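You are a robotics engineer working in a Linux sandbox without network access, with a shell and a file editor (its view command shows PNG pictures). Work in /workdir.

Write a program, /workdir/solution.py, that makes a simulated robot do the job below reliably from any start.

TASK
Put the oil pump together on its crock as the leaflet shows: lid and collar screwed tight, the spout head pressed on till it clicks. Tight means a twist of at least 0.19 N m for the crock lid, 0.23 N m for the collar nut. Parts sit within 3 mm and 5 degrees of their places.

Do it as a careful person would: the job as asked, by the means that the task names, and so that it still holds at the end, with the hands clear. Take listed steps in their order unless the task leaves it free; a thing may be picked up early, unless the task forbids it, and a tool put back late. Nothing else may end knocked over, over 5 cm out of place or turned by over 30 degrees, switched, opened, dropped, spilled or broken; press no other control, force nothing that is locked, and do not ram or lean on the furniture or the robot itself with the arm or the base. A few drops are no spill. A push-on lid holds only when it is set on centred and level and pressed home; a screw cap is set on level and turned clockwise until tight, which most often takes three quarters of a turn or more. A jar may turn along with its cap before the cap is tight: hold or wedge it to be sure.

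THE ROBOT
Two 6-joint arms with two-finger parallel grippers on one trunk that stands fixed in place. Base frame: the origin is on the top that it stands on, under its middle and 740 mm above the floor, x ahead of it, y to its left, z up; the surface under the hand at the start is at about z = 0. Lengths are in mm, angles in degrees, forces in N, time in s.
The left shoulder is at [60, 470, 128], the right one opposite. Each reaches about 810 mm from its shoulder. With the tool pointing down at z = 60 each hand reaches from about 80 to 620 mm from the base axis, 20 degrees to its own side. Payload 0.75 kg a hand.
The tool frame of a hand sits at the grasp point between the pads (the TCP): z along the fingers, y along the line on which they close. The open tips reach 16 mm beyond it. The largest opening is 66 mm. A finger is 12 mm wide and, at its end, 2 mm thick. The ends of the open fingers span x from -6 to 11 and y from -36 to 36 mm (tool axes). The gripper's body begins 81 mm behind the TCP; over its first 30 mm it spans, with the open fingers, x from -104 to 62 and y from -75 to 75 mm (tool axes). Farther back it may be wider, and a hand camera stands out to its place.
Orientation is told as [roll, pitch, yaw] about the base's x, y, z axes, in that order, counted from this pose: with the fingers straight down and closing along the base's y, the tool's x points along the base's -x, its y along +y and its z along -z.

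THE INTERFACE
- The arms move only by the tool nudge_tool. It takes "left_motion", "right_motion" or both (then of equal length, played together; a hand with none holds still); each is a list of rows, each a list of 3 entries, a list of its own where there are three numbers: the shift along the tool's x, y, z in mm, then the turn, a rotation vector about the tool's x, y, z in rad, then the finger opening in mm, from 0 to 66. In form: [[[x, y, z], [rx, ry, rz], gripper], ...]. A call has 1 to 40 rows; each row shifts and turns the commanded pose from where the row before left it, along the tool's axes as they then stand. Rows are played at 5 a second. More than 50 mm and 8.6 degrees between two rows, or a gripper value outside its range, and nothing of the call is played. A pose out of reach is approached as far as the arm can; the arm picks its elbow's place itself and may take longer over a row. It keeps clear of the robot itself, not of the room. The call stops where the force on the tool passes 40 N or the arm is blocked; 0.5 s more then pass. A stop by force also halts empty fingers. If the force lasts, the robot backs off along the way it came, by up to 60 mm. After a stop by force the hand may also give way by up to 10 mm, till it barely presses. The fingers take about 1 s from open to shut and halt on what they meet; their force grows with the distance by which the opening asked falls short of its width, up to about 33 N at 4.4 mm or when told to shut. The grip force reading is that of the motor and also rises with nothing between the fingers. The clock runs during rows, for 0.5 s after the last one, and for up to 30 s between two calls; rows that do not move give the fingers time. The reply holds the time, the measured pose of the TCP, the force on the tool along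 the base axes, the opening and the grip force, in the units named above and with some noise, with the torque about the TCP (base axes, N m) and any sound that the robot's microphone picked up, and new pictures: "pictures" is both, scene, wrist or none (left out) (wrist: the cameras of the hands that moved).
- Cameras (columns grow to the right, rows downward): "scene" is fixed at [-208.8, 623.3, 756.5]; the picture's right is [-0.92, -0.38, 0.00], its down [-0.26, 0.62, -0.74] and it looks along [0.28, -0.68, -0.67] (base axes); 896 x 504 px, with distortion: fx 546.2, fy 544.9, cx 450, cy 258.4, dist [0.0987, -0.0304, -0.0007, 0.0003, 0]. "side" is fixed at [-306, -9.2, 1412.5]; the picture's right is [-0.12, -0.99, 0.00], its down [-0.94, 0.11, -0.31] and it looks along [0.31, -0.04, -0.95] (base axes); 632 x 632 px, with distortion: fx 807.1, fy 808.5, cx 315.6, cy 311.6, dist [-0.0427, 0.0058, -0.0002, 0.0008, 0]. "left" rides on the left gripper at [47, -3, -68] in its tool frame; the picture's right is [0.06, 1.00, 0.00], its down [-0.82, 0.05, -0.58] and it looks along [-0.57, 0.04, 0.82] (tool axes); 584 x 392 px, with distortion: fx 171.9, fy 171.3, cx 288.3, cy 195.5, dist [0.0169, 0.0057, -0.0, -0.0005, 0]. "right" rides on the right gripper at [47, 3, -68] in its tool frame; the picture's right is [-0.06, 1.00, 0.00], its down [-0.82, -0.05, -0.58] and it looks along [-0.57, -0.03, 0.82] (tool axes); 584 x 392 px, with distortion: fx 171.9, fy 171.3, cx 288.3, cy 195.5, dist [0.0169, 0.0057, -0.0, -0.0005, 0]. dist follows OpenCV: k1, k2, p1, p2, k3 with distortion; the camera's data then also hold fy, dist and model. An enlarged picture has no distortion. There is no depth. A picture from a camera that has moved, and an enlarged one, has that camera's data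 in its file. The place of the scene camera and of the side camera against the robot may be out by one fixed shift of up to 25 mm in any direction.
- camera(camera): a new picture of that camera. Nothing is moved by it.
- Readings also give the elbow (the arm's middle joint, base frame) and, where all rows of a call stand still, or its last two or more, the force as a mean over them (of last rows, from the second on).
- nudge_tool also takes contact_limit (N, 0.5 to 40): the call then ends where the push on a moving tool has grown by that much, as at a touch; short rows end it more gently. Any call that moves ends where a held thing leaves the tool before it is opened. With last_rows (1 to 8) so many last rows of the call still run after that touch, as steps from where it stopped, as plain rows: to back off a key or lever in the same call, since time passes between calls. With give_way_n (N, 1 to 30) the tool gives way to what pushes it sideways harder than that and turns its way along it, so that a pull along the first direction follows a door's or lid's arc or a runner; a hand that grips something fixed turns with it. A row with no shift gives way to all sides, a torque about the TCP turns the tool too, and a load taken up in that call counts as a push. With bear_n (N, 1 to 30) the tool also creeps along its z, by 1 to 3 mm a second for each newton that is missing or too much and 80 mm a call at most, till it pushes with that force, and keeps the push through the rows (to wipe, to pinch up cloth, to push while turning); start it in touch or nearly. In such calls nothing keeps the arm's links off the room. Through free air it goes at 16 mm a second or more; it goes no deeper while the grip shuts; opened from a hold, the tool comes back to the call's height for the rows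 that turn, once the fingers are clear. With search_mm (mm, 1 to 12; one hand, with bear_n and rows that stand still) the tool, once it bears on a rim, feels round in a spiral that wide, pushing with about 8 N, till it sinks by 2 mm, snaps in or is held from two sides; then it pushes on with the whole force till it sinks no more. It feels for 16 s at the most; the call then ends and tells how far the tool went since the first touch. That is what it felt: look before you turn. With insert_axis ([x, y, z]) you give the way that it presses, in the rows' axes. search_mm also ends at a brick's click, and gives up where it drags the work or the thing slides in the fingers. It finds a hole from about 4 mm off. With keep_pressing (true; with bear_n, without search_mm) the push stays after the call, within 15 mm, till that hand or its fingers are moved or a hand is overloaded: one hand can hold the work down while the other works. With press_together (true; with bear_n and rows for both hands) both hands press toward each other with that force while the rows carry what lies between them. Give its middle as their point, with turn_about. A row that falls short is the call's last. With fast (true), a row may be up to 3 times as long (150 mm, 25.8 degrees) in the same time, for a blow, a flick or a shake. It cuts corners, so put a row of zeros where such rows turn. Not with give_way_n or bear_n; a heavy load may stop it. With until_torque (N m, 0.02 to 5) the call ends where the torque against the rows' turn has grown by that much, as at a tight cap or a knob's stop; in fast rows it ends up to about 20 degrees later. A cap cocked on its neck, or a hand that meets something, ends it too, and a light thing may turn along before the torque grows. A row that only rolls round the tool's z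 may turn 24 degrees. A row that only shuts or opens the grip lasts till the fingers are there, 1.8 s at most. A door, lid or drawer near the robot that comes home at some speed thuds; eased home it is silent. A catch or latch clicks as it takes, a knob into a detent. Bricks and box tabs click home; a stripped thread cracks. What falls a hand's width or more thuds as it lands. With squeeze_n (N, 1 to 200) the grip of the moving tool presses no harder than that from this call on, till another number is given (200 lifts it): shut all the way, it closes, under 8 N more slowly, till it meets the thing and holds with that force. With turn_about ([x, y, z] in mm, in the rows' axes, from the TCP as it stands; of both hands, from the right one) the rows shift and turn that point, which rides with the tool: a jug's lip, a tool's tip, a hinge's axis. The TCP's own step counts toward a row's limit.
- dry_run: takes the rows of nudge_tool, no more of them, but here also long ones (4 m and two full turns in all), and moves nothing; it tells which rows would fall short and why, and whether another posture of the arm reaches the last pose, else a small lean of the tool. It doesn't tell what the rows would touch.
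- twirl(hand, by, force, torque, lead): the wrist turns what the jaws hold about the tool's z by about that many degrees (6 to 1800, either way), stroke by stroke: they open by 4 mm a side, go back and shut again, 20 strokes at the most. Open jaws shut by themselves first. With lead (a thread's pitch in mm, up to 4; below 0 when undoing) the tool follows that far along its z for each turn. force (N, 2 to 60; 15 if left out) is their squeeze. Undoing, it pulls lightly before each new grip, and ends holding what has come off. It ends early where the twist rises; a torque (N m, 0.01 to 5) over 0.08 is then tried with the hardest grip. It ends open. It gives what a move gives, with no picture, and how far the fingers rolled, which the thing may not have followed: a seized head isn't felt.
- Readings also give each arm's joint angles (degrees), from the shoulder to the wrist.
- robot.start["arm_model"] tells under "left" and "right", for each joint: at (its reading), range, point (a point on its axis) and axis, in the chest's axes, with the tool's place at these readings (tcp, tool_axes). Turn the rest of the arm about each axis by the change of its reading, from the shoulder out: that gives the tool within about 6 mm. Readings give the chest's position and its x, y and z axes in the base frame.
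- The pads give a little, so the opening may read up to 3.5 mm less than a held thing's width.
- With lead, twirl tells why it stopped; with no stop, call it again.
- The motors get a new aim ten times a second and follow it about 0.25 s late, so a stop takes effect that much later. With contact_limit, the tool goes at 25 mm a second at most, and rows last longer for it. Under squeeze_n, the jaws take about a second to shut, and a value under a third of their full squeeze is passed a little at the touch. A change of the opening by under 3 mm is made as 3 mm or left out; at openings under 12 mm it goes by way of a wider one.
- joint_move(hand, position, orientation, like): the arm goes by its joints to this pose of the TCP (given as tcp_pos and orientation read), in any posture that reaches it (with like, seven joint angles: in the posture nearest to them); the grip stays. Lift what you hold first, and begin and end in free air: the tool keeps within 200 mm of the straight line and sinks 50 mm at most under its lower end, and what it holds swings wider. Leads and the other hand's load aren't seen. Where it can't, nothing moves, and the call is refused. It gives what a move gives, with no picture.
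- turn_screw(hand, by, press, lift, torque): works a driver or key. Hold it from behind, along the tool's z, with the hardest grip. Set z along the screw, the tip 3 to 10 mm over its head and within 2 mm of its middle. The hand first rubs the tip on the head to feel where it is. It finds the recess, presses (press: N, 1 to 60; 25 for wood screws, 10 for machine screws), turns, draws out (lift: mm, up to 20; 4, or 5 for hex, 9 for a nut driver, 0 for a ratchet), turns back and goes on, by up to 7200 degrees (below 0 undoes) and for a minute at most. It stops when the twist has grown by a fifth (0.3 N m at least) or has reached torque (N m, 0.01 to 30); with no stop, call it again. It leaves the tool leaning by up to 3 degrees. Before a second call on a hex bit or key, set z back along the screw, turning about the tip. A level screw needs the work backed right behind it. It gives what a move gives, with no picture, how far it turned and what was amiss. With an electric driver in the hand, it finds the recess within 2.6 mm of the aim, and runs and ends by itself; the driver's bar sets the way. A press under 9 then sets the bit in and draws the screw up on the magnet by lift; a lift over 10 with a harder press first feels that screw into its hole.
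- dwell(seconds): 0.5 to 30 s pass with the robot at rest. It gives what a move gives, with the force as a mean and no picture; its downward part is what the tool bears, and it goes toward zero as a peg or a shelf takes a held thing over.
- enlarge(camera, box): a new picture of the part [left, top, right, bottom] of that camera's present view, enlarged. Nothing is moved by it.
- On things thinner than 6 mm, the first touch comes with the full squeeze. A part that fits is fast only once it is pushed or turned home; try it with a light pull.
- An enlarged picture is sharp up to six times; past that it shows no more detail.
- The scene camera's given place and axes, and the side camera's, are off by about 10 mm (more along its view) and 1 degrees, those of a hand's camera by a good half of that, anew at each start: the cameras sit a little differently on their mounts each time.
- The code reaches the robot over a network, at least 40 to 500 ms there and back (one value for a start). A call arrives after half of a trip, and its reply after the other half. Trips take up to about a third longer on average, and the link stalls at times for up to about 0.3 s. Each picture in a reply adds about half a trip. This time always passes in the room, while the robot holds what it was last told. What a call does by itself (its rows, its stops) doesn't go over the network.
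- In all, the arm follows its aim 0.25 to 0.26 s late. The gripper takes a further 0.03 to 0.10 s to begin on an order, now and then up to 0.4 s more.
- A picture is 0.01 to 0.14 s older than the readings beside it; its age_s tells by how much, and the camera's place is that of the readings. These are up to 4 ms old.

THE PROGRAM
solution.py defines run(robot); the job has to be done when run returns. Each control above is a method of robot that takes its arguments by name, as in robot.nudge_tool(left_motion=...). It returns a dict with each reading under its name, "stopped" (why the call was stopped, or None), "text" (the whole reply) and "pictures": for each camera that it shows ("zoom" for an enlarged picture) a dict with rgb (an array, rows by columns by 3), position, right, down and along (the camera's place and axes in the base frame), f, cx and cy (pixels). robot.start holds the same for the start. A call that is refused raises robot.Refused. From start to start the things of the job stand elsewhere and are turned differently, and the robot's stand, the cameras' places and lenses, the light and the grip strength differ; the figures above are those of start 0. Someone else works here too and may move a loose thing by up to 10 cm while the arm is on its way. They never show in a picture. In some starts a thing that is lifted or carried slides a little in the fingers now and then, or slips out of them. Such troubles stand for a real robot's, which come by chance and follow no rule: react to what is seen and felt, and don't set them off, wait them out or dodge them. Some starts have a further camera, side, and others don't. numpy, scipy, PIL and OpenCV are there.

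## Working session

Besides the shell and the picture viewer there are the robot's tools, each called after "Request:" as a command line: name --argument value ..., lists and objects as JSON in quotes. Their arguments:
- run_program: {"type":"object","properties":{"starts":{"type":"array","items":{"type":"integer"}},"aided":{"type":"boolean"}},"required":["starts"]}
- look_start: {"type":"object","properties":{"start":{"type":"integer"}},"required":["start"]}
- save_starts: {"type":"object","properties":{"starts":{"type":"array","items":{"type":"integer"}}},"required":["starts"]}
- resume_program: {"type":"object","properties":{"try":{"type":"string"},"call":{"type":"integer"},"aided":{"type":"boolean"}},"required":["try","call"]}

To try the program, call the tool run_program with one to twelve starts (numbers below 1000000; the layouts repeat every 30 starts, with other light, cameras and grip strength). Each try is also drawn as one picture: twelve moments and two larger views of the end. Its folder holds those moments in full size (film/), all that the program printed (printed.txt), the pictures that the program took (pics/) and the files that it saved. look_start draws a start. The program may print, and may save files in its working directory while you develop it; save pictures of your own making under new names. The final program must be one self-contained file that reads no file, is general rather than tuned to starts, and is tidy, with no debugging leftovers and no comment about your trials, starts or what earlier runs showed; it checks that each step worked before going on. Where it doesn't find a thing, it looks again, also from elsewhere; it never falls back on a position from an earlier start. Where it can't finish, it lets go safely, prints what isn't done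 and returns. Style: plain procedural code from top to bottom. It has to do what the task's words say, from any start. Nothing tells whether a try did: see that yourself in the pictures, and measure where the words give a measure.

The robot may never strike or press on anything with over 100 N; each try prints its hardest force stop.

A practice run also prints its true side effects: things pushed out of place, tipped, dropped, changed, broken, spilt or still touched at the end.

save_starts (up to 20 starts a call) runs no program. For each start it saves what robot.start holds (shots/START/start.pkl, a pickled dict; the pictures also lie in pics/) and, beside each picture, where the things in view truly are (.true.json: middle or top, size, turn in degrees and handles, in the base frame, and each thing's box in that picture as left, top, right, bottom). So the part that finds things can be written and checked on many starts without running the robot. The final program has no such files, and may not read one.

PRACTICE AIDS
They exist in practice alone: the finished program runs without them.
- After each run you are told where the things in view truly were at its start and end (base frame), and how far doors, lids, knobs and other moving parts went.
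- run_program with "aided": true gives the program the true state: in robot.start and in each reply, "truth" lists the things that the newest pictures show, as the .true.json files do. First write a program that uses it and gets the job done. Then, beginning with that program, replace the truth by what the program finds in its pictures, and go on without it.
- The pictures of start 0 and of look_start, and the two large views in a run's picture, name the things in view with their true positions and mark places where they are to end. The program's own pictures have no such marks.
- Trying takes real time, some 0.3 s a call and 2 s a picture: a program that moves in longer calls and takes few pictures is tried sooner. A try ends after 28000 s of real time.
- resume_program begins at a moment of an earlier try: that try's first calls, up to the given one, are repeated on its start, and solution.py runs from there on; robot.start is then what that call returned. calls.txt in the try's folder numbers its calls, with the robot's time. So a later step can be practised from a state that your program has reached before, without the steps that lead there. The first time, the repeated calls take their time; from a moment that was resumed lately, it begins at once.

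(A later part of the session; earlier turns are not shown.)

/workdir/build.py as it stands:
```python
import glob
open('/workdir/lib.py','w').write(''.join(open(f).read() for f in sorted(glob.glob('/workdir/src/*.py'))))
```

```bash
cd /workdir; cat src/e_move.py src/f_look.py
```

```text
# ---------------------------------------------------------------- moving the arms

FRICTION = np.array([0.08, 0.45, 0.14, 0.05, 0.06, 0.08])
RELUCTANCE = np.array([0.5, 1.0, 0.5, 0.5, 0.5, 0.1])
TOOL = np.eye(4)


def reading_for(arm, pose):
    """The joint readings at which the tool truly has this pose."""
    return joints_for(arm, pose) - arm["offsets"]


def row(change, grip):
    return [change[:3, 3].tolist(), np.radians(turn_of(change[:3, :3])).tolist(), float(grip)]


def pause(arm, count):
    return [row(TOOL, arm["grip"])] * count


def rows_through(arm, goals, pace=35, swing=8):
    """Rows along straight lines through these true poses, turning the way that the joints allow."""
    rows, joints, here = [], arm["joints"], arm["read"]
    for goal in goals:
        final = reading_for(arm, goal)
        begin, end = here[:3, 3], arm_points(arm, final)[2][:3, 3]
        turns = [arm_points(arm, joints + share * (final - joints))[2][:3, :3] for share in np.linspace(0, 1, 17)]
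        sweep = 16 * max(np.linalg.norm(turn_of(a.T @ b)) for a, b in zip(turns, turns[1:]))
        count = int(max(np.linalg.norm(end - begin) / pace, sweep / swing)) + 1
        for share in np.arange(1, count + 1) / count:
            pose = frame(begin + share * (end - begin), arm_points(arm, joints + share * (final - joints))[2][:3, :3])
            rows.append(row(inverse(here) @ pose, arm["grip"]))
            here = pose
        arm["lag"] = np.clip(arm["lag"] + final - joints, -FRICTION, FRICTION)
        joints = final
    return rows


def load_pose(arm):
    return true_tool(arm) @ arm["load"]["held"]


def unload(world, arm):
    """Notes where the held part has left the hand; gives its name."""
    name = arm["load"]["name"]
    world["things"][name], world["last seen"][name] = load_pose(arm), centre_of(name, load_pose(arm))
    arm["load"] = None
    return name


def play(world, rows, **options):
    """Plays rows for one hand or both, in as many calls as it takes; ends at the first stop."""
    count = max(map(len, rows.values()))
    rows = {hand: own + pause(world["arms"][hand], count - len(own)) for hand, own in rows.items()}
    for first in range(0, count, 40):
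        reply = world["robot"].nudge_tool(pictures="none", **options,
                                          **{hand + "_motion": own[first:first + 40] for hand, own in rows.items()})
        world["clicked"] |= bool(re.search("heard:.*(snap|click)", reply["text"]))
        for arm in world["arms"].values():
            note_readings(arm, reply)
        for arm in world["arms"].values():
            if arm["load"] and arm["width"] < arm["load"]["width"] / 2:
                raise Mishap(f"the {unload(world, arm)} slipped out of the fingers")
        if reply["stopped"]:
            break
    return reply


def move(world, arm, *goals, pace=35):
    """Takes the tool through these poses; it comes to rest some millimetres off the last."""
    reply = play(world, {arm["name"]: rows_through(arm, goals, pace) + pause(arm, 1)})
    if reply["stopped"] or np.linalg.norm(miss(arm, goals[-1], TOOL)[3:]) > 30:
        raise Mishap(f"the {arm['name']} hand did not get where it was sent ({reply['stopped']})")


def jog(world, arm, change):
    """Turns the joints by a little; each joint's aim is first taken through its band of friction."""
    change = change / max(1, np.abs(change).sum() / 6, np.abs(change[:3]).sum() / 2.5)
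    lag = np.where(np.abs(change) > 0.04, np.sign(change) * FRICTION, 0.7 * arm["lag"])
    aim, before = change + lag - arm["lag"], arm["joints"]
    reply = play(world, {arm["name"]: [row(inverse(arm["read"]) @ arm_points(arm, before + aim)[2], arm["grip"])]
                         + pause(arm, 1)})
    moved = arm["joints"] - before
    arm["lag"] = np.where(np.abs(moved) > 0.15, np.sign(moved) * FRICTION, np.clip(lag + change - moved, -FRICTION, FRICTION))
    return reply


def miss(arm, goal, held, joints=None):
    """How far a frame that rides with the tool is from its goal: a turn and a shift, in the goal's axes."""
    return step_of(inverse(goal) @ true_tool(arm, joints) @ held)


def correction(arm, goal, held, along):
    """The small change of the joints that best takes a frame on the tool to its goal."""
    error, slack = miss(arm, goal, held), np.array([0.5, 0.5, 1.0, 0.15, 0.15, along / 2])
    slopes = np.array([miss(arm, goal, held, arm["joints"] + 0.01 * axis) - error for axis in np.eye(6)]).T * 100
    scaled = np.vstack([slopes / slack[:, None], np.diag(RELUCTANCE)])
    return -np.linalg.lstsq(scaled, np.r_[error / slack, np.zeros(6)], rcond=None)[0]


def settle(world, arm, goal, held, across, along):
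    """Creeps up on a goal until it is met within about so many mm across and along the goal's z."""
    for count in range(-int(np.linalg.norm(miss(arm, goal, held)) / 5), 12):
        error = miss(arm, goal, held)
        if max(np.hypot(*error[3:5]) / across, abs(error[5]) / along, np.abs(error[:3]).max() / 1.5) < 1 + max(count, 0) / 10:
            return
        if jog(world, arm, correction(arm, goal, held, along))["stopped"]:
            break
    if np.linalg.norm(miss(arm, goal, held)[3:]) > 2 + 2 * along:
        raise Mishap(f"the {arm['name']} hand does not come to rest where it should")


def glide(world, arm, begin, end, held, stride):
    """Creeps along the line between two poses; where something is in the way, it eases off and gives False."""
    way = end[:3, 3] - begin[:3, 3]
    count = max(1, int(np.ceil(np.linalg.norm(way) / stride)))
    for left in np.arange(count)[::-1] / count:
        goal = shifted(end, -left * way)
        stopped = jog(world, arm, correction(arm, goal, held, 0.8))["stopped"]
        error = (goal - true_tool(arm) @ held)[:3, 3]
        behind, aside = error @ unit(way), np.linalg.norm(np.cross(error, unit(way)))
        if stopped or (way[2] < 0 and (max(arm["force"][2], 4) + 1.5 * behind > 16 or aside > 4.5)):
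            jog(world, arm, -correction(arm, goal, held, 0.8))
            return False
    return True


def rise(world, arm, height):
    """Lifts the tool straight up, with next to no drift."""
    glide(world, arm, true_tool(arm), shifted(true_tool(arm), height * UP), TOOL, 6)


def lift_off(world, arm, height):
    """Lifts the tool in long strides, which also take up what is left of a push."""
    goal = shifted(true_tool(arm), height * UP)
    for _ in range(3):
        if true_tool(arm)[2, 3] < goal[2, 3] - height / 2:
            play(world, {arm["name"]: rows_through(arm, [goal], 10) + pause(arm, 1)})


def set_grip(world, arm, opening, squeeze=200):
    arm["grip"] = opening
    play(world, {arm["name"]: pause(arm, 3)}, squeeze_n=squeeze)


def ceiling(arm, tool):
    """The greatest height at which the arm reaches a tool pose that is moved straight up or down."""
    wrist = tool[:3, 3] - arm["links"][2] * tool[:3, 2] - arm["shoulder"]
    return tool[2, 3] - wrist[2] + np.sqrt(max((arm["links"][:2].sum() - 10) ** 2 - wrist[:2] @ wrist[:2], 0))


def tallest(world):
    return max(around(name, pose)[:, 2].max() for name, pose in world["things"].items() if "drums" in SHAPES[name])


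def raised(arm, tool, height):
    """A tool pose lifted to a height, or as near as the arm reaches; it leans less if the wrist needs that."""
    options = []
    for share in (0, 0.3, 0.6, 1):
        pose = frame(tool[:3, 3], turn(share * turn_of(turn_onto(tool[:3, 2], -UP))) @ tool[:3, :3])
        pose = shifted(pose, max(min(height, ceiling(arm, pose)) - pose[2, 3], 0) * UP)
        options.append((max(strain(arm, pose), 6) + share, pose))
    return min(options, key=lambda option: option[0])[1] if height > tool[2, 3] + 20 else options[0][1]


def travel(world, arm, goal):
    """Takes the hand and its load up, across above everything, and down to a pose."""
    ends = true_tool(arm), goal
    points = around(arm["load"]["name"], arm["load"]["held"]) if arm["load"] else FINGER
    hanging = max(-(points @ pose[2, :3]).min() for pose in ends)
    for extra in range(0, 200, 30):
        corners = [raised(arm, pose, max(210, tallest(world) + hanging + 32) + extra) for pose in ends]
        line = np.linspace(corners[0][:3, 3], corners[1][:3, 3], 30) - hanging * UP
        gaps = {name: off_thing(line, name, pose).min() for name, pose in world["things"].items()}
        if gaps["leaflet"] > (60 if arm["load"] else 45) and min(gaps.values()) > 20:
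            break
    move(world, arm, *corners, goal, pace=25 if arm["load"] else 35)


def mirrored(arm, position, angles):
    """A pose that is given for the left hand, for either hand."""
    side = arm["side"]
    rotation = Rotation.from_euler("xyz", np.multiply(angles, [side, 1, side]), degrees=True).as_matrix()
    return frame(np.multiply(position, [1, side, 1]), rotation @ turn([0, 180, 0]))


def park(world, arm):
    """Takes a hand out of the other's way."""
    rest = mirrored(arm, (220, 320, 270), (0, 0, -45))
    if np.linalg.norm(miss(arm, rest, TOOL)[3:]) > 30:
        travel(world, arm, rest)


def outward(arm, point):
    """The yaw of the tool at this place when the wrist is not rolled."""
    return bearing(point - arm["shoulder"])


# ---------------------------------------------------------------- looking

SURVEY = [((260, 180, 300), (0, 0, -45)), ((190, 260, 290), (0, 0, 0)), ((250, 370, 300), (0, 0, -60)),
          ((170, 330, 270), (0, 0, -90)), ((120, 220, 260), (0, 0, -150)), ((40, 230, 300), (0, 0, -100)),
          ((60, 190, 310), (0, 0, -20)), ((160, 220, 250), (25, 0, -45)), ((170, 170, 250), (0, -20, 0)),
          ((170, 200, 250), (0, 0, -90)), ((170, 200, 250), (0, 20, -60))]
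WIDE = (120, 0, 464, 230)


def look(world, arm, box):
    reply = world["robot"].enlarge(camera=arm["name"], box=[int(round(edge)) for edge in box])
    return make_view(reply["pictures"]["zoom"], arm)


def look_at(world, arm, points):
    """An enlarged picture from a hand's camera that holds these points of the room."""
    lens = arm["lens"]
    pixels = project(lens, carry(inverse(true_tool(arm) @ camera_on_tool(arm)), points))
    low, high = np.clip([pixels.min(0), pixels.max(0)], 0, lens["size"])
    size = lens["size"] * np.clip(((high - low) / lens["size"]).max(), 1 / 6, 1)
    corner = np.clip((low + high - size) / 2, 0, lens["size"] - size)
    return look(world, arm, np.r_[corner, corner + size])


def survey(world):
    """Takes both hands over their sides of the table; returns the pictures."""
    arms, views = world["arms"].values(), []
    for arm in arms:
        arm["grip"] = 66
    play(world, {arm["name"]: rows_through(arm, [mirrored(arm, (260, 200, 290), (0, 0, 0))]) for arm in arms})
    for position, angles in SURVEY:
        play(world, {arm["name"]: rows_through(arm, [mirrored(arm, position, angles)]) + pause(arm, 2) for arm in arms})
        views += [look(world, arm, WIDE) for arm in arms]
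    return views


def go_over(world, arm, point, height, roll=0, short=0):
    """Takes the open hand over a point, as near to that height as it reaches and short of it by so much."""
    park(world, world["arms"][OTHER[arm["name"]]])
    out = heading(outward(arm, point))
    if np.hypot(*(point - world["things"]["crock"][:3, 3])[:2]) < 140:
        height = max(height, tallest(world) + 55)
    distance = np.clip((point - arm["shoulder"]) @ out - short, 190, 525)
    tool = tool_down(arm["shoulder"] * [1, 1, 0] + distance * out + height * UP, bearing(out) + roll)
    arm["grip"] = 66
    travel(world, arm, shifted(tool, min(ceiling(arm, tool) - height, 0) * UP))


def look_around(world, arm, point):
    """Wide pictures of a place on the table from three sides."""
    views = []
    for roll, short in ((0, 90), (70, 50), (-70, 50)):
        go_over(world, arm, point, 290, roll, short)
        views.append(look(world, arm, WIDE))
    return views


def close_fits(world, view, name, pose):
    """Scores and poses for a thing that a close view may show at about this pose, or fallen, or turned over."""
    fits, starts = [], [(0.1 * (name == "collar" and is_lying(pose)), pose)]
    if name == "spring":
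        fits.append(fit_coil(world, view, pose))
        eye, centre = eye_pose(view)[:3, 3], centre_of(name, fits[0][1])
        starts = [(0, frame(centre + (eye - centre) * 14 / (eye - centre)[2] - 25.5 * UP) if is_lying(pose) else pose)]
    elif name in ("barrel", "rod") and is_lying(pose):
        starts += [(0.1, pose @ other) for other in (frame(8 * UP), frame(-8 * UP), end_for_end(name))]
    elif name in ("collar", "spout"):
        starts.append((0.1 + starts[0][0], pose @ end_for_end(name)))
    for doubt, start in starts:
        slide, _ = refit([view], [(name, start)], frame(start[:3, 3]), [0.01] * 3 + [5, 5, 0.05], [8, 6, 4, 2])
        for guess, reaches in ((slide @ start, [2, 1, 0.7]), (start, [8, 6, 4, 3, 2, 1, 0.7])):
            score, fitted = fit_resting(world, [view], name, guess, reaches)
            fits.append((score - doubt, fitted))
    return fits


def confirm(world, arm, name, pose):
    """Looks closely at where a thing is thought to be; notes its pose if it is there."""
    for _ in range(2):
        centre, reach = centre_of(name, pose), 50 if name == "spring" else 0
        ring = [centre + reach * heading(degrees) for degrees in ALL_ROUND]
        fits = close_fits(world, look_at(world, arm, np.vstack([around(name, pose, 15), ring])), name, pose)
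        score, pose = max(fits, key=lambda fit: fit[0] - misplaced(world, name, fit[1]))
        if score < 0.3 or np.linalg.norm(centre_of(name, pose) - centre) < 10:
            break
    if score > SEEN_LOOSE[name]:
        world["things"][name] = pose
    else:
        world["things"].pop(name, None)
    return name in world["things"]


def arm_for(world, name, point):
    """The arm that works on a thing at this place."""
    usual = world["arms"]["right" if name in ON_GREEN else "left"]
    return usual if point[1] * usual["side"] > -130 else world["arms"][OTHER[usual["name"]]]


def guesses(world, name, near):
    """Poses that a thing may have, from ever wider searches."""
    if name in world["things"]:
        yield world["things"][name]
    yield from search(world, look_around(world, arm_for(world, name, near), near), name, near, 180, {})[:3]
    for arm in world["arms"].values():
        park(world, arm)
    views = survey(world)
    for hand in sorted(SIDE, key=lambda hand: -SIDE[hand] * near[1]):
        yield from search(world, views_of(views, hand), name, np.array([200, 260 * SIDE[hand], 0]), 320, {})[:3]


def find(world, name):
    """Finds a loose thing; gives the arm whose hand is now over it."""
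    near = world["last seen"][name]
    if near[2] > 90:
        world["things"].pop(name, None)
    for pose in guesses(world, name, near):
        arm = arm_for(world, name, pose[:3, 3])
        go_over(world, arm, centre_of(name, pose), 210)
        if confirm(world, arm, name, pose):
            world["last seen"][name] = centre_of(name, world["things"][name])
            return arm
    raise Mishap(f"the {name} is nowhere to be seen")
```

```bash
cd /workdir; cat src/g_plan.py src/h_job.py
```

```text
# ---------------------------------------------------------------- planning

# How a part may be pinched: at which height of its axis, how far beyond the TCP, its width there and a price.
PINCHES = {"lid": [(28.5, 8, 54, 0), (28.5, 11, 54, 3)],
           "collar": [(13, 8, 50.4, 0), (14, 11, 50.4, 3)],
           "barrel": [(116, 5, 40, 0), (94, 6, 31.2, 2), (82, 6, 31.2, 4), (94, 12, 31.2, 6), (65, 12, 31.2, 14),
                      (35, 12, 31.2, 25)],
           "ball": [(9, 10, 18, 0), (9, 13, 18, 3)],
           "spring": [(44, 8, 23, 0), (44, 11, 23, 1), (46, 13, 23, 4), (30, 12, 23, 12)],
           "rod": [(82, 8, 12, 0), (82, 13, 12, 3), (60, 13, 12, 12)],
           "spout": [(24.5, 4, 44, 0), (24.5, 11, 44, 4), (7, 11, 35.4, 10)]}
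BODY = np.array([(x, y, -81) for x in range(-44, 39, 20) for y in range(-75, 76, 25)]
                + [(x, y, z) for x in np.linspace(-104, 62, 8) for y in (-27, 27) for z in (-88, -169)]
                + [(62, y, -62) for y in (-21, 21)]
                + [50 * heading(degrees) + z * UP for degrees in range(0, 360, 45) for z in (-130, -220)])
HOPELESS = 200


def finger_points(opening):
    """Points on the edges of both fingers, in the tool's frame."""
    edges = np.vstack([FINGER[:4] + share * (FINGER[4:] - FINGER[:4]) for share in (0, 0.1, 0.2, 0.35, 0.5, 0.75, 1)])
    one = np.vstack([edges, (edges[::2] + edges[1::2]) / 2]) + [0, opening / 2, 0]
    return np.vstack([one, one * [1, -1, 1]])


def crowding(things, tools, points, wanted):
    """For each tool pose, a price for these points of the hand having less than the wanted room."""
    points = np.einsum("nij,kj->nki", tools[:, :3, :3], points) + tools[:, None, :3, 3]
    gaps = [points[..., 2], off_robot(points, 12)] + [off_thing(points, name, pose) for name, pose in things.items()]
    lacking = np.maximum(1 - np.min(gaps, 2) / wanted, 0)
    return (10 * lacking ** 2 + 60 * lacking ** 8 + HOPELESS * (lacking > 1)).sum(0)


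def strain(arm, tool):
    """A price for the arm's posture at this pose of the tool."""
    joints = reading_for(arm, tool)
    spare = arm["links"][:2].sum() - np.linalg.norm(tool[:3, 3] - arm["links"][2] * tool[:3, 2] - arm["shoulder"])
    leeway = np.min([joints - arm["limits"][:, 0], arm["limits"][:, 1] - joints], 0)
    if spare < 4 or leeway.min() < 6 or ceiling(arm, tool) < 180:
        return HOPELESS
    excess = np.maximum([(joints[2] - 145) / 5, (40 - joints[4]) / 10, (16 - leeway[4]) / 5, (25 - spare) / 10], 0)
    return (joints[3] / 60) ** 2 + (joints[5] / 150) ** 2 + excess @ excess


def can_reach(world, arm, tool):
    """Asks the robot whether it would come down to this pose, with a little to spare beside its own base."""
    tool = shifted(tool, -4 * heading(outward(arm, tool[:3, 3])))
    rows = rows_through(dict(arm), [shifted(tool, (210 - tool[2, 3]) * UP), backed(tool, 55), tool], 150, 30)
    return arm["name"] + " hand would fall short" not in world["robot"].dry_run(**{arm["name"] + "_motion": rows})


def backed(tool, distance):
    return tool @ frame(-distance * UP)


def beside(name, pose, held):
    """A pose of a held part from which the hand's camera sees past it to where it would be in this pose."""
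    camera_side = unit((carry(pose @ inverse(held), [62, 0, -68]) - pose[:3, 3]) * [1, 1, 0])
    return shifted(pose, 8 * UP - (SHAPES[name]["bounds"][0] + 12) * camera_side)


def blindness(arm, name, held):
    """A price for the hand's camera not having the opening in view, or the barrel's flange hiding its foot."""
    camera = inverse(held) @ camera_on_tool(arm)
    pixel = project(arm["lens"], carry(inverse(beside(name, TOOL, held) @ camera), -30 * UP))
    if not 10 < pixel[1] < arm["lens"]["size"][1] - 10:
        return HOPELESS
    return 25 * (name == "barrel" and np.hypot(*camera[:2, 3]) < 30)


def others_than(world, name):
    return {other: pose for other, pose in world["things"].items() if other != name}


def plan_entry(world, arm, name, held):
    """How to hold a part just over the opening that it goes into; gives a price and the part's pose."""
    yaws = [SPOUT_YAW] if name == "spout" else ALL_ROUND
    poses = np.array([frame(mouth_for(world, name) + HOVER * UP, turn([0, 0, yaw])) for yaw in yaws])
    prices = crowding(others_than(world, name), shifted(poses, -15 * UP) @ inverse(held), BODY, 20)
    prices += [sum(strain(arm, at @ inverse(held)) for at in (pose, beside(name, pose, held))) for pose in poses]
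    return prices.min() + blindness(arm, name, held), poses[prices.argmin()]


def free_spot(world, arm):
    """The roomiest place near the middle of the board on an arm's side."""
    name = BOARD_OF[arm["name"]]
    board = world["things"][name]
    spots = carry(board, [(x, y, BOARD_TOP) for x in range(-60, 61, 15) for y in range(-40, 41, 10)])
    room = [off_others(world, spots + 5 * UP, None)]
    room += [np.linalg.norm(spots - carry(board, [x, y, 0]), axis=1) + 30 for x, y, _, _ in SHAPES[name]["holders"]]
    return spots[np.min(room, 0).argmax()]


def rest_options(world, arm, name, grasp, route):
    """The poses in which a held part may be set down on the board, "upright" or "lying", and a price for each."""
    held, others = grasp["held"], others_than(world, name)
    attitude = np.eye(3) if route == "upright" else pointing(held[:3, 2] * held[2, 2] - UP, held[:3, 2]).T @ held[:3, :3]
    poses = np.array([frame(rotation=turn([0, 0, yaw]) @ attitude) @ inverse(middle_of(name)) for yaw in ALL_ROUND])
    height = -around(name, poses[0])[:, 2].min()
    poses = shifted(poses, free_spot(world, arm) + height * UP)
    tools = poses @ inverse(held)
    prices = crowding(others, shifted(poses, 8 * UP), around(name, TOOL), 8) + crowding(others, tools, BODY, 20)
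    prices += crowding(others, tools, finger_points(grasp["opening"]), 3) + [strain(arm, tool) for tool in tools]
    return poses, prices + (route == "lying") * max(height - SHAPES[name]["bounds"][0], 0)


def grasp_options(world, arm, name):
    """The ways to grasp a part, each with a price for how it suits the part, the arm and the room around it."""
    things, options = world["things"], []
    pose = things[name]
    ends = [TOOL, end_for_end(name)] if name == "spring" and is_lying(pose) else [TOOL]
    leans = range(-156, 157, 12) if is_lying(pose) else range(-48, 73, 12)
    ways = [(end, spin, lean) for end in ends for spin in ALL_ROUND for lean in leans
            if (pose @ end @ tool_down(UP, spin, lean))[2, 2] < -0.3]
    leans = np.array([lean for _, _, lean in ways])
    for height, depth, width, price in PINCHES[name]:
        grasps = [tool_down(height * UP, spin, lean) @ frame([-1 if name in TWIST else -3, 0, -depth]) for _, spin, lean in ways]
        tools = np.array([pose @ end @ grasp for (end, _, _), grasp in zip(ways, grasps)])
        tilts = np.degrees(np.arccos(np.clip(-tools[:, 2, 2], -1, 1)))
        prices = price + (tilts / 30) ** 2 + (leans / np.where(leans > 0, 30, 20)) ** 2 + 10 * tools[:, 2, 1] ** 2
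        prices += (4 if name in TWIST else 2) * (leans != 0)
        prices += crowding(things, tools, BODY, 20) + crowding(things, backed(tools, 55), BODY, 20)
        prices += crowding(things, tools, finger_points(width + 2), 3)
        openings = np.minimum([width + 24, width + 12], 66)
        rooms = np.array([extra + sum(crowding(things, backed(tools, back), finger_points(opening), 6) for back in (0, 25))
                          for opening, extra in zip(openings, (0, 2))])
        prices += rooms.min(0)
        for k in np.nonzero(prices < HOPELESS)[0]:
            price = prices[k] + strain(arm, tools[k]) + strain(arm, backed(tools[k], 55))
            price += sum(doubt for tool, doubt in world["tried"] if np.linalg.norm(step_of(inverse(tool) @ tools[k])) < 25)
            options.append({"price": price, "tool": tools[k], "held": inverse(grasps[k]), "end": ways[k][0],
                            "height": height, "width": width, "opening": openings[rooms[:, k].argmin()]})
    return sorted((option for option in options if option["price"] < HOPELESS), key=lambda option: option["price"])


def plan_route(world, arm, name, grasp, detours):
    """Where a part can go from a grasp, and at what price: "straight" to its place, or first onto the board."""
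    prices = {"straight": plan_entry(world, arm, name, grasp["held"])[0]}
    for route, extra in (("upright", 15), ("lying", 30 + 20 * detours)):
        if min(prices.values()) > extra and (route == "upright" or is_lying(world["things"][name])):
            prices[route] = extra + rest_options(world, arm, name, grasp, route)[1].min()
    return min((price, route) for route, price in prices.items())


def plan_grasp(world, arm, name, detours):
    """The best grasp that the arm can reach; its price is hopeless if there is none."""
    options = grasp_options(world, arm, name)
    for first in range(0, min(len(options), 400), 80):
        batch = options[first:first + 80]
        for option in batch:
            price, option["route"] = plan_route(world, arm, name, option, detours)
            option["price"] += price
        for option in sorted(batch, key=lambda option: option["price"])[:50]:
            if option["price"] < HOPELESS and can_reach(world, arm, option["tool"]):
                return option
    return {"price": HOPELESS}


def plan_rest(world, arm, name, route):
    """The pose in which to set the held part down, so that it is easily taken up again."""
    choices = []
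    for pose, price in list(zip(*rest_options(world, arm, name, arm["load"], route)))[::3 if route == "lying" else 1]:
        if route == "lying" and price < HOPELESS:
            then = dict(world, things=world["things"] | {name: pose})
            price += min([option["price"] + plan_route(then, arm, name, option, 9)[0]
                          for option in grasp_options(then, arm, name)[:20]] + [100])
        choices.append((price, pose))
    price, pose = min(choices, key=lambda choice: choice[0])
    if price > HOPELESS:
        raise Mishap(f"there is no room to set the {name} down")
    return pose


# ---------------------------------------------------------------- handling the parts

def check_grip(arm, name, width):
    if not width - 5 < arm["width"] < width + 1:
        raise Mishap(f"the fingers did not close on the {name}")


def check_place(world, arm, name):
    """Takes a last look at a part before it is grasped; gives its pose.

    Seen at a slant, a lying spring shows its ends poorly, so only its shift sideways is taken from this look."""
    things = world["things"]
    before = things[name]
    if not confirm(world, arm, name, before):
        raise Mishap(f"the {name} is no longer where it was")
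    shift, axis = centre_of(name, things[name]) - centre_of(name, before), before[:3, 2]
    if name == "spring" and is_lying(before) and np.linalg.norm(shift) < 15 and angle(axis, things[name][:3, 2]) < 20:
        things[name] = shifted(before, (shift - axis * (shift @ axis)) * [1, 1, 0])
    if np.linalg.norm(step_of(inverse(before @ middle_of(name)) @ things[name] @ middle_of(name))) > 12:
        raise Mishap(f"the {name} has moved")
    return things[name]


def take(world, arm, name, plan):
    """Grasps a part as planned and lifts it a little."""
    things, arm["grip"] = world["things"], plan["opening"]
    world["tried"].append((plan["tool"], 4))
    travel(world, arm, backed(plan["tool"], 55))
    pose = check_place(world, arm, name) @ plan["end"]
    tool = pose @ inverse(plan["held"])
    settle(world, arm, backed(tool, 40), TOOL, 3, 6)
    if not (glide(world, arm, backed(tool, 40), backed(tool, 8), TOOL, 6) and glide(world, arm, backed(tool, 8), tool, TOOL, 3)):
        world["tried"].append((plan["tool"], 20))
        world["stack seen by"] = None
        raise Mishap(f"something is in the way of the fingers at the {name}")
    for higher in (0, 2, 4):
        settle(world, arm, backed(tool, higher), TOOL, 1.0, 1.0)
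        set_grip(world, arm, 0, SQUEEZE[name])
        if arm["width"] < plan["width"] + 1:
            break
        set_grip(world, arm, plan["opening"])
    check_grip(arm, name, plan["width"])
    held = inverse(true_tool(arm)) @ pose
    held[1, 3] -= carry(held, plan["height"] * UP)[1]
    arm["load"] = dict(plan, name=name, held=held, grasped=held, home=pose)
    del things[name]
    rise(world, arm, 24)


def let_go(world, arm):
    """Opens the fingers and takes them up off the part."""
    opening = arm["load"]["opening"]
    unload(world, arm)
    set_grip(world, arm, opening)
    rise(world, arm, 30)


def see_load(arm, view):
    """Finds how the held part sits in the fingers, in which it may have slid or swung.

    The spring's coil shows its distance poorly, so its axis is taken to pass where it was pinched."""
    load, tool = arm["load"], true_tool(arm, view["joints"])
    shape, held, about, deviations = load["name"], load["held"], TOOL, [1, 4, 2, 2, 0.5, 2]
    if shape == "ball":
        shape, deviations = "held ball", [0.01] * 3 + [2, 0.1, 2]
    elif shape == "spring":
        held, deviations = load["grasped"], [1, 4, 0.01, 0.01, 0.5, 2]
        about = frame(carry(held, load["height"] * UP), pointing(held[:3, 2], np.cross([0, 1, 0], held[:3, 2])))
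    fits = []
    for swing, slide in [(0, 0)] + [(swing, slide) for swing in (-20, -10, 0, 10, 20) for slide in (0, 7) if swing or slide]:
        pose = tool @ frame(8 * UP) @ step([0, swing, 0, 0, 0, slide - 8]) @ held
        change, support = refit([view], [(shape, pose)], tool @ about, deviations, [6, 4, 3, 2, 1, 0.5])
        fits.append((support - 0.05 * bool(fits), change @ pose))
        if fits[0][0] > 0.6:
            break
    load["held"] = inverse(tool) @ max(fits, key=lambda fit: fit[0])[1]


def put_down(world, arm, pose):
    """Sets the held part down in this pose and takes the hand away."""
    load = arm["load"]
    travel(world, arm, shifted(pose, 40 * UP) @ inverse(load["held"]))
    see_load(arm, look_at(world, arm, around(load["name"], load_pose(arm), 10)))
    settle(world, arm, shifted(pose, 30 * UP), load["held"], 2, 4)
    if glide(world, arm, shifted(pose, 30 * UP), shifted(pose, 6 * UP), load["held"], 6):
        glide(world, arm, shifted(pose, 6 * UP), shifted(pose, -4 * UP), load["held"], 2)
    let_go(world, arm)


def choose_grasp(world, name, detours):
    """Finds a part; gives the arm and the grasp for it. The other arm steps in if it has a much easier grasp."""
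    arm = find(world, name)
    plan, other = plan_grasp(world, arm, name, detours), world["arms"][OTHER[arm["name"]]]
    if plan["price"] > 35:
        park(world, arm)
        if plan_grasp(world, other, name, detours)["price"] < plan["price"] - 15:
            see_stack(world, other)
            go_over(world, other, centre_of(name, world["things"][name]), 210)
            if not confirm(world, other, name, world["things"][name]):
                raise Mishap(f"the {other['name']} hand does not see the {name}")
            arm, plan = other, plan_grasp(world, other, name, detours)
    if plan["price"] >= HOPELESS:
        raise Mishap(f"there is no room to grasp the {name}")
    return arm, plan


def fetch(world, name):
    """Gets a part into a hand in a way that suits its place, by way of the board if need be; gives the arm."""
    for detours in range(4):
        arm, plan = choose_grasp(world, name, detours)
        take(world, arm, name, plan)
        if plan["route"] == "straight":
            return arm
        put_down(world, arm, plan_rest(world, arm, name, plan["route"]))
    raise Mishap(f"the {name} can't be held as its place needs")
```

```bash
cd /workdir; cat src/i_stack.py src/j_build.py
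```

```text
# ---------------------------------------------------------------- watching the stack of parts on the crock

def mouth_for(world, name):
    """The middle of the top of what a part goes into or over."""
    return top_of(STEPS[name][1], world["things"][STEPS[name][1]])


def on_axis(world, height):
    """The point of the crock's axis at this height above its foot."""
    return world["things"]["crock"][:3, 3] + height * UP


def seat_of(world, name):
    return frame(on_axis(world, STEPS[name][0]), turn([0, 0, SPOUT_YAW]))


def showing(world, but=None):
    """The things of the stack that can be seen, with their poses."""
    return [(name, world["things"][name]) for name in world["stack"] if name not in (*INSIDE, but)]


def move_stack(world, change):
    for name in world["stack"]:
        world["things"][name] = change @ world["things"][name]


def fit_stack(world, view, reaches, hiders=(), toppings=((),)):
    """Moves the stack to where a view shows it, with the best suited of these further parts; tells whether it does."""
    fits = [refit([view], [*showing(world), *topping], world["things"]["crock"], [0.01] * 3 + [reaches[0]] * 2 + [2],
                  reaches, hiders) for topping in toppings]
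    change, support = max(fits, key=lambda fit: fit[1])
    if support > 0.48:
        move_stack(world, change)
        world["last seen"]["crock"] = on_axis(world, 0)
    return support > 0.48


def see_stack(world, arm, newcomer=None):
    """Finds the stack with an empty hand; gives the picture. A newcomer is a part that may be on top of it."""
    things, before = world["things"], world["last seen"]["crock"]
    for guess in guesses(world, "lid" if "lid" in world["stack"] else "crock", before):
        move_stack(world, frame((guess[:3, 3] - on_axis(world, 0)) * [1, 1, 0]))
        toppings = [[(newcomer, shifted(seat_of(world, newcomer), over * UP))] for over in (0, 8) if newcomer]
        go_over(world, arm, on_axis(world, 0), 215, short=20)
        view = look_at(world, arm, np.vstack([around(*thing, 12) for thing in sum(toppings, showing(world))]))
        if fit_stack(world, view, [12, 10, 8, 6, 4, 2, 1], (), [(), *toppings]):
            world["stack seen by"] = arm["name"]
            return view
        move_stack(world, frame(before - things["crock"][:3, 3]))
    raise Mishap("the crock is nowhere to be seen")


def light_on_rings(view, pose, height, radii):
    """The brightness all round some circles about a thing's axis."""
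    rings = [[radius * heading(degrees) + height * UP for degrees in ALL_ROUND] for radius in radii]
    return mean_over([view], "log", carry(pose, rings)).mean(-1)


def sign_in_barrel(world, arm, name):
    """Looks straight down the barrel; tells how clearly a part shows there, with 1 as the mark.

    The ball is light within a dark rim, where the empty seat is dark; the spring's top turn glints."""
    barrel = world["things"]["barrel"]
    over = top_of("barrel", barrel) + 65 * UP
    tool = tool_down(over, outward(arm, over) + 90 * arm["side"]) @ frame(arm["mount"][:3, 3] * [-1, -1, 0])
    travel(world, arm, tool)
    settle(world, arm, tool, TOOL, 2, 6)
    view = look_at(world, arm, around("barrel", barrel, 6))
    change, _ = refit([view], [("barrel", barrel)], barrel, [0.01] * 3 + [3, 3, 1], [4, 3, 2, 1], showing(world, "barrel"))
    flange = light_on_rings(view, change @ barrel, 120, np.arange(15.5, 18.5, 0.5))
    if np.ptp(np.percentile(flange[flange > 2.7], [4, 96])) > 0.3:
        raise Mishap("something sticks out of the barrel")
    if name == "ball":
        light = light_on_rings(view, change @ barrel, 12, np.arange(1, 13, 0.5))
        return (np.median(light[:7]) - np.percentile(light[12:], 10)) / 0.4
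    light = light_on_rings(view, change @ barrel, 74, np.arange(7, 14, 0.25))
    return np.percentile((light[5:-5] - np.maximum(light[:-10], light[10:])).max(0), 75) / 0.3


def turned_to_tube(view, pose):
    """The pose of an upright spout head, turned to where the view shows its red tube."""
    ways = np.array([heading(degrees) for degrees in range(0, 360, 2)])
    spokes = pose[:3, 3] + 26 * UP + ways[:, None] * np.arange(34, 68, 3)[:, None]
    return frame(pose[:3, 3], turn([0, 0, bearing(mean_over([view], "red", spokes).mean(1) ** 4 @ ways)]))


def is_on_stack(world, arm, name):
    """Looks whether a part is on the stack, at its seat or above it; if so, notes its pose.

    The white barrel shows few edges, so its flange must also stand out from the dark lid."""
    things, stack = world["things"], world["stack"]
    if name in stack:
        stack.remove(name)
    view = see_stack(world, arm, None if name in INSIDE else name)
    pose = seat_of(world, name)
    if name in INSIDE:
        there = sign_in_barrel(world, arm, name) > 1
    else:
        pose = turned_to_tube(view, pose) if name == "spout" else pose
        poses = [shifted(pose, height * UP) for height in (0, 4, 8, max(things[name][2, 3] - pose[2, 3], 12))]
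        fits = [(*refit([view], [(name, pose)], pose, [2, 2, 4, 1, 1, 4], reaches, showing(world)), pose)
                for pose in poses for reaches in ([4, 3, 2, 1, 0.5], [1.5, 1, 0.5])]
        change, support, pose = max(fits, key=lambda fit: fit[1] + 0.05 * (fit[2] is poses[0]))
        pose, there = change @ pose, support > SEEN_STACKED[name]
        if name == "barrel":
            flange, lid = light_on_rings(view, pose, 120, [16, 18]), light_on_rings(view, things["lid"], 18, [40, 45])
            there = there and np.median(flange) > np.median(lid) + 0.3
        if there:
            fit_stack(world, view, [2, 1], [(name, pose)])
    if there:
        things[name] = pose
        stack.append(name)
    return there


def off_seat(world, name):
    """How far a part of the stack is from its seat: a turn and a shift."""
    seat, pose = seat_of(world, name), world["things"][name]
    return np.r_[turn_of(turn_onto(UP, pose[:3, 2]))[:2], wrap(bearing(pose[:3, 0]) - SPOUT_YAW) * (name == "spout"),
                 (pose - seat)[:3, 3]]


def is_home(world, name):
    error = off_seat(world, name)
    height = 1.5 if name == "spout" and not world["clicked"] else 7 if name == "rod" else 3.5
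    return np.abs(error[:3]).max() < 4 and abs(error[5]) < height


# ---------------------------------------------------------------- setting parts on and making them fast

def aim(world, arm, name):
    """Brings the held part just over its opening, by looking at both together; gives its pose there."""
    load, things, base = arm["load"], world["things"], STEPS[name][1]
    price, goal = plan_entry(world, arm, name, load["held"])
    if price > HOPELESS:
        raise Mishap(f"the {name} sits badly in the fingers")
    travel(world, arm, shifted(beside(name, goal, load["held"]), 10 * UP) @ inverse(load["held"]))
    for first in (True, False, False, False, False):
        settle(world, arm, beside(name, goal, load["held"]) if first else goal, load["held"], 3 if first else 1, 3)
        view = look_at(world, arm, np.vstack([around(name, load_pose(arm), 6), around(*showing(world)[-1], 6)]))
        before = load["held"]
        see_load(arm, view)
        hiders = [(name, load_pose(arm))]
        if first and not fit_stack(world, view, [5, 4, 3, 2, 1], hiders):
            world["stack seen by"] = None
            raise Mishap("the crock is not where it was")
        if first or name in ON_GREEN:
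            deviations = [1.5, 1.5, 0.01, 0.5, 0.5, 1] if base == "rod" else [0.01] * 3 + [1, 1, 0.5]
            things[base] = refit([view], [(base, things[base])], things[base], deviations, [3, 2, 1, 0.5],
                                 hiders + showing(world, base))[0] @ things[base]
        goal = frame(mouth_for(world, name) + HOVER * UP, goal[:3, :3])
        slide = np.linalg.norm((load["held"] - before)[:3, 3])
        if not first and slide < 1.5:
            break
    if slide > 4:
        raise Mishap(f"the {name} does not keep still in the fingers")
    settle(world, arm, goal, load["held"], 0.5, 2)
    return goal


def lowest_pose(world, arm, name, goal):
    """The lowest pose on the crock's axis to which a held part can go with the fingers clear of the stack."""
    fingers = np.vstack([finger_points(arm["load"]["width"]), finger_points(arm["load"]["opening"])])
    for height in range(STEPS[name][0] + 4, 220):
        pose = frame(on_axis(world, height), goal[:3, :3])
        points = carry(pose @ inverse(arm["load"]["held"]), fingers)
        if min(off_thing(points, *thing).min() for thing in showing(world)) > 4:
            break
    return pose


def insert(world, arm, name):
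    """Lowers the held part into or over its opening as far as it goes; where it catches, aims anew."""
    for aside in ((0, 0), (0, 0), (1.2, 0), (-1.2, 0), (0, 1.2), (0, -1.2)):
        goal = shifted(aim(world, arm, name), [*aside, 0])
        lowest, held = lowest_pose(world, arm, name, goal), arm["load"]["held"]
        entered = shifted(goal, max(lowest[2, 3] - goal[2, 3], -HOVER - (28 if name == "collar" else 8)) * UP)
        if glide(world, arm, goal, entered, held, 2.5) and entered[2, 3] > lowest[2, 3] + 1:
            glide(world, arm, entered, lowest, held, 3 if name in TWIST else 5)
        if load_pose(arm)[2, 3] < max(mouth_for(world, name)[2] - STEPS[name][2], lowest[2, 3] + 4):
            return
        print(f"The {name} caught on its way in; aiming again.")
        rise(world, arm, goal[2, 3] + 8 - load_pose(arm)[2, 3])
    raise Mishap(f"the {name} does not go in")


def grip_pose(name, position, yaw):
    """The tool's pose for holding an upright part from straight above."""
    height, depth, _, _ = PINCHES[name][0]
    return tool_down(position + (height + depth) * UP, yaw)


def regrip(world, arm, name, tool, clear):
    """Takes hold of a part of the stack, coming down to this pose of the tool from so far above it."""
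    move(world, arm, backed(tool, clear + 4))
    settle(world, arm, backed(tool, clear), TOOL, 1.5, 3)
    glide(world, arm, backed(tool, clear), tool, TOOL, 3)
    settle(world, arm, tool, TOOL, 0.6, 1.2)
    set_grip(world, arm, 0, SQUEEZE[name])
    check_grip(arm, name, PINCHES[name][0][2])


def bear_down(world, arm, force, count):
    play(world, {arm["name"]: pause(arm, count)}, bear_n=force, insert_axis=(-true_tool(arm)[2, :3]).tolist())


def ease_off(world, arm, height):
    """Ends a push: takes the force off, opens the fingers and lifts the hand."""
    bear_down(world, arm, 1, 8)
    set_grip(world, arm, 66)
    lift_off(world, arm, height)


def screw(world, arm, degrees, **options):
    """Rolls the hand clockwise while it presses down; gives the twist against it and whether it was stopped."""
    count = int(np.ceil(degrees / 4))
    rows = [row(step([0, 0, degrees / count, 0, 0, 0]), 0)] * count
    reply = play(world, {arm["name"]: rows + pause(arm, 1)}, **options)
    return -np.array(reply[arm["name"] + "_torque"]) @ true_tool(arm)[:3, 2], reply["stopped"]


def stroke_left(arm):
    return 168 + arm["side"] * arm["joints"][5]


def tighten(world, arm, wanted):
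    """Turns on in small steps, bearing down hard enough to keep the crock still; tells whether the twist came."""
    twists = [0.0]
    while len(twists) < 16 and stroke_left(arm) > 3:
        twists.append(screw(world, arm, np.clip((wanted - twists[-1]) / 0.07, 1, 4), bear_n=16)[0])
        if np.mean(twists[-2:]) >= wanted:
            return True
        if len(twists) > 7 and np.mean(twists[-2:]) < np.mean(twists[-7:-5]) + 0.02:
            break
    return False


def screw_on(world, arm, name):
    """Screws a part that sits on its thread until it is tight, gripping anew whenever the wrist is wound up."""
    over, drags, clear = off_seat(world, name)[5], [0.06], 30
    floor = grip_pose(name, on_axis(world, STEPS[name][0] - 7), 0)[2, 3]
    for _ in range(9):
        position = on_axis(world, STEPS[name][0] + max(over, 0))
        tool = grip_pose(name, position, outward(arm, position) + 160)
        regrip(world, arm, name, tool, clear)
        tight, clear, stroke = False, 6, stroke_left(arm)
        while not tight and stroke_left(arm) > 20 and true_tool(arm)[2, 3] > tool[2, 3] - 4:
            twist, stopped = screw(world, arm, min(stroke_left(arm) - 12, 156), bear_n=5, until_torque=0.1)
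            if stopped:
                wanted = np.clip(np.median(drags), 0.03, 0.12) + TWIST[name] + 0.08
                tight = tighten(world, arm, wanted) and true_tool(arm)[2, 3] > floor
            else:
                drags.append(twist)
        over -= PITCH[name] * (stroke - stroke_left(arm)) / 360
        ease_off(world, arm, 35 if tight else 10)
        if tight:
            return
    raise Mishap(f"the {name} does not get tight")


def press_on(world, arm, name):
    """Presses the gripped part straight down and lets go: the spout head ever harder till it clicks, others lightly."""
    for force in range(8, 27, 3) if name == "spout" else (4, 6):
        if not world["clicked"]:
            bear_down(world, arm, force, 10)
    ease_off(world, arm, 35)


def set_straight(world, arm, name):
    """Takes hold of a part that sits badly on the stack and sets it straight."""
    pose = world["things"][name]
    yaw = SPOUT_YAW if name == "spout" else bearing(pose[:3, 0])
    grip = min((grip_pose(name, np.zeros(3), spin) for spin in (0, 180)), key=lambda grip: strain(arm, pose @ grip))
    regrip(world, arm, name, pose @ grip, 30)
    straight = frame(np.r_[on_axis(world, 0)[:2], pose[2, 3]], turn([0, 0, yaw]))
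    held = inverse(true_tool(arm)) @ pose
    if abs(wrap(yaw - bearing(pose[:3, 0]))) > 10:
        move(world, arm, straight @ inverse(held))
    settle(world, arm, straight, held, 0.7, 2)


# ---------------------------------------------------------------- the job

def explore(world):
    """Calibrates the arms and makes a first map of the table."""
    views = survey(world)
    calibrate(world, views)
    balance_colours(world, views)
    things = world["things"]
    middle = (things["blue"][:3, 3] + things["green"][:3, 3]) / 2
    things["leaflet"] = search(world, views, "leaflet", middle + [170, 0, 0], 200, {})[0]
    for hand, names in (("left", ON_BLUE), ("right", ON_GREEN)):
        maps = {}
        for name in names:
            things[name] = search(world, views_of(views, hand), name, things[BOARD_OF[hand]][:3, 3], 260, maps)[0]
    things["crock"] = search(world, views, "crock", middle, 200, {})[0]
    world["last seen"] = {name: centre_of(name, things[name]) for name in STEPS} | {"crock": middle * [1, 1, 0]}


def mount(world, name):
    """Does one step of the leaflet, or what is left of it."""
    arm = arm_for(world, name, world["last seen"][name])
    at_stack = np.hypot(*(world["last seen"][name] - world["last seen"]["crock"])[:2]) < 50
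    if not (at_stack and name in world["things"] and is_on_stack(world, arm, name)):
        if world["stack seen by"] != arm["name"]:
            see_stack(world, arm)
        arm = fetch(world, name)
        world["clicked"] = False
        insert(world, arm, name)
        if name == "spout":
            press_on(world, arm, unload(world, arm))
        else:
            let_go(world, arm)
        if not is_on_stack(world, arm, name):
            raise Mishap(f"the {name} did not stay where it was put")
    if name in TWIST or not is_home(world, name):
        if name in TWIST:
            screw_on(world, arm, name)
        else:
            set_straight(world, arm, name)
            press_on(world, arm, name)
        if not (is_on_stack(world, arm, name) and is_home(world, name)):
            raise Mishap(f"the {name} does not sit right")
    world["things"][name] = seat_of(world, name)


def back_off(world):
    """Gets both hands empty and clear of things."""
    for arm in world["arms"].values():
        if arm["load"]:
            rise(world, arm, 30)
            put_down(world, arm, arm["load"]["home"])
        elif arm["grip"] < 66 or true_tool(arm)[2, 3] < 230:
            set_grip(world, arm, min(max(arm["grip"], arm["width"] + 16), 66))
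            lift_off(world, arm, 35)


def retire(world):
    for arm in world["arms"].values():
        if arm["load"]:
            raise Mishap(f"the {arm['load']['name']} is still in the hand")
        park(world, arm)


def persist(world, task, *arguments):
    """Tries a task a few times, backing off after each mishap; tells whether it worked."""
    for count in range(6):
        try:
            if count:
                back_off(world)
            task(world, *arguments)
            return True
        except (Mishap, world["robot"].Refused) as mishap:
            print(f"Mishap: {mishap}.")
    return False


def new_world(robot):
    return {"robot": robot, "arms": {hand: make_arm(robot.start, hand) for hand in SIDE}, "things": {}, "last seen": {},
            "stack": ["crock"], "stack seen by": None, "tried": [], "clicked": False}


def run(robot):
    world, to_do = new_world(robot), list(STEPS)
    if persist(world, explore):
        while to_do and persist(world, mount, to_do[0]):
            to_do.pop(0)
    persist(world, retire)
    print("Not done: " + ", ".join(to_do) + "." if to_do else "The pump is put together.")
```

```bash
cd /workdir; python build.py; cp full.py solution.py; cat full.py
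```

```text
import sys; sys.path.insert(0,'/workdir')
import dev, lib
from dev import *
def run(robot):
    hooks()
    try: lib.run(robot)
    except Exception: log(traceback.format_exc()); print(traceback.format_exc()[-900:])
```

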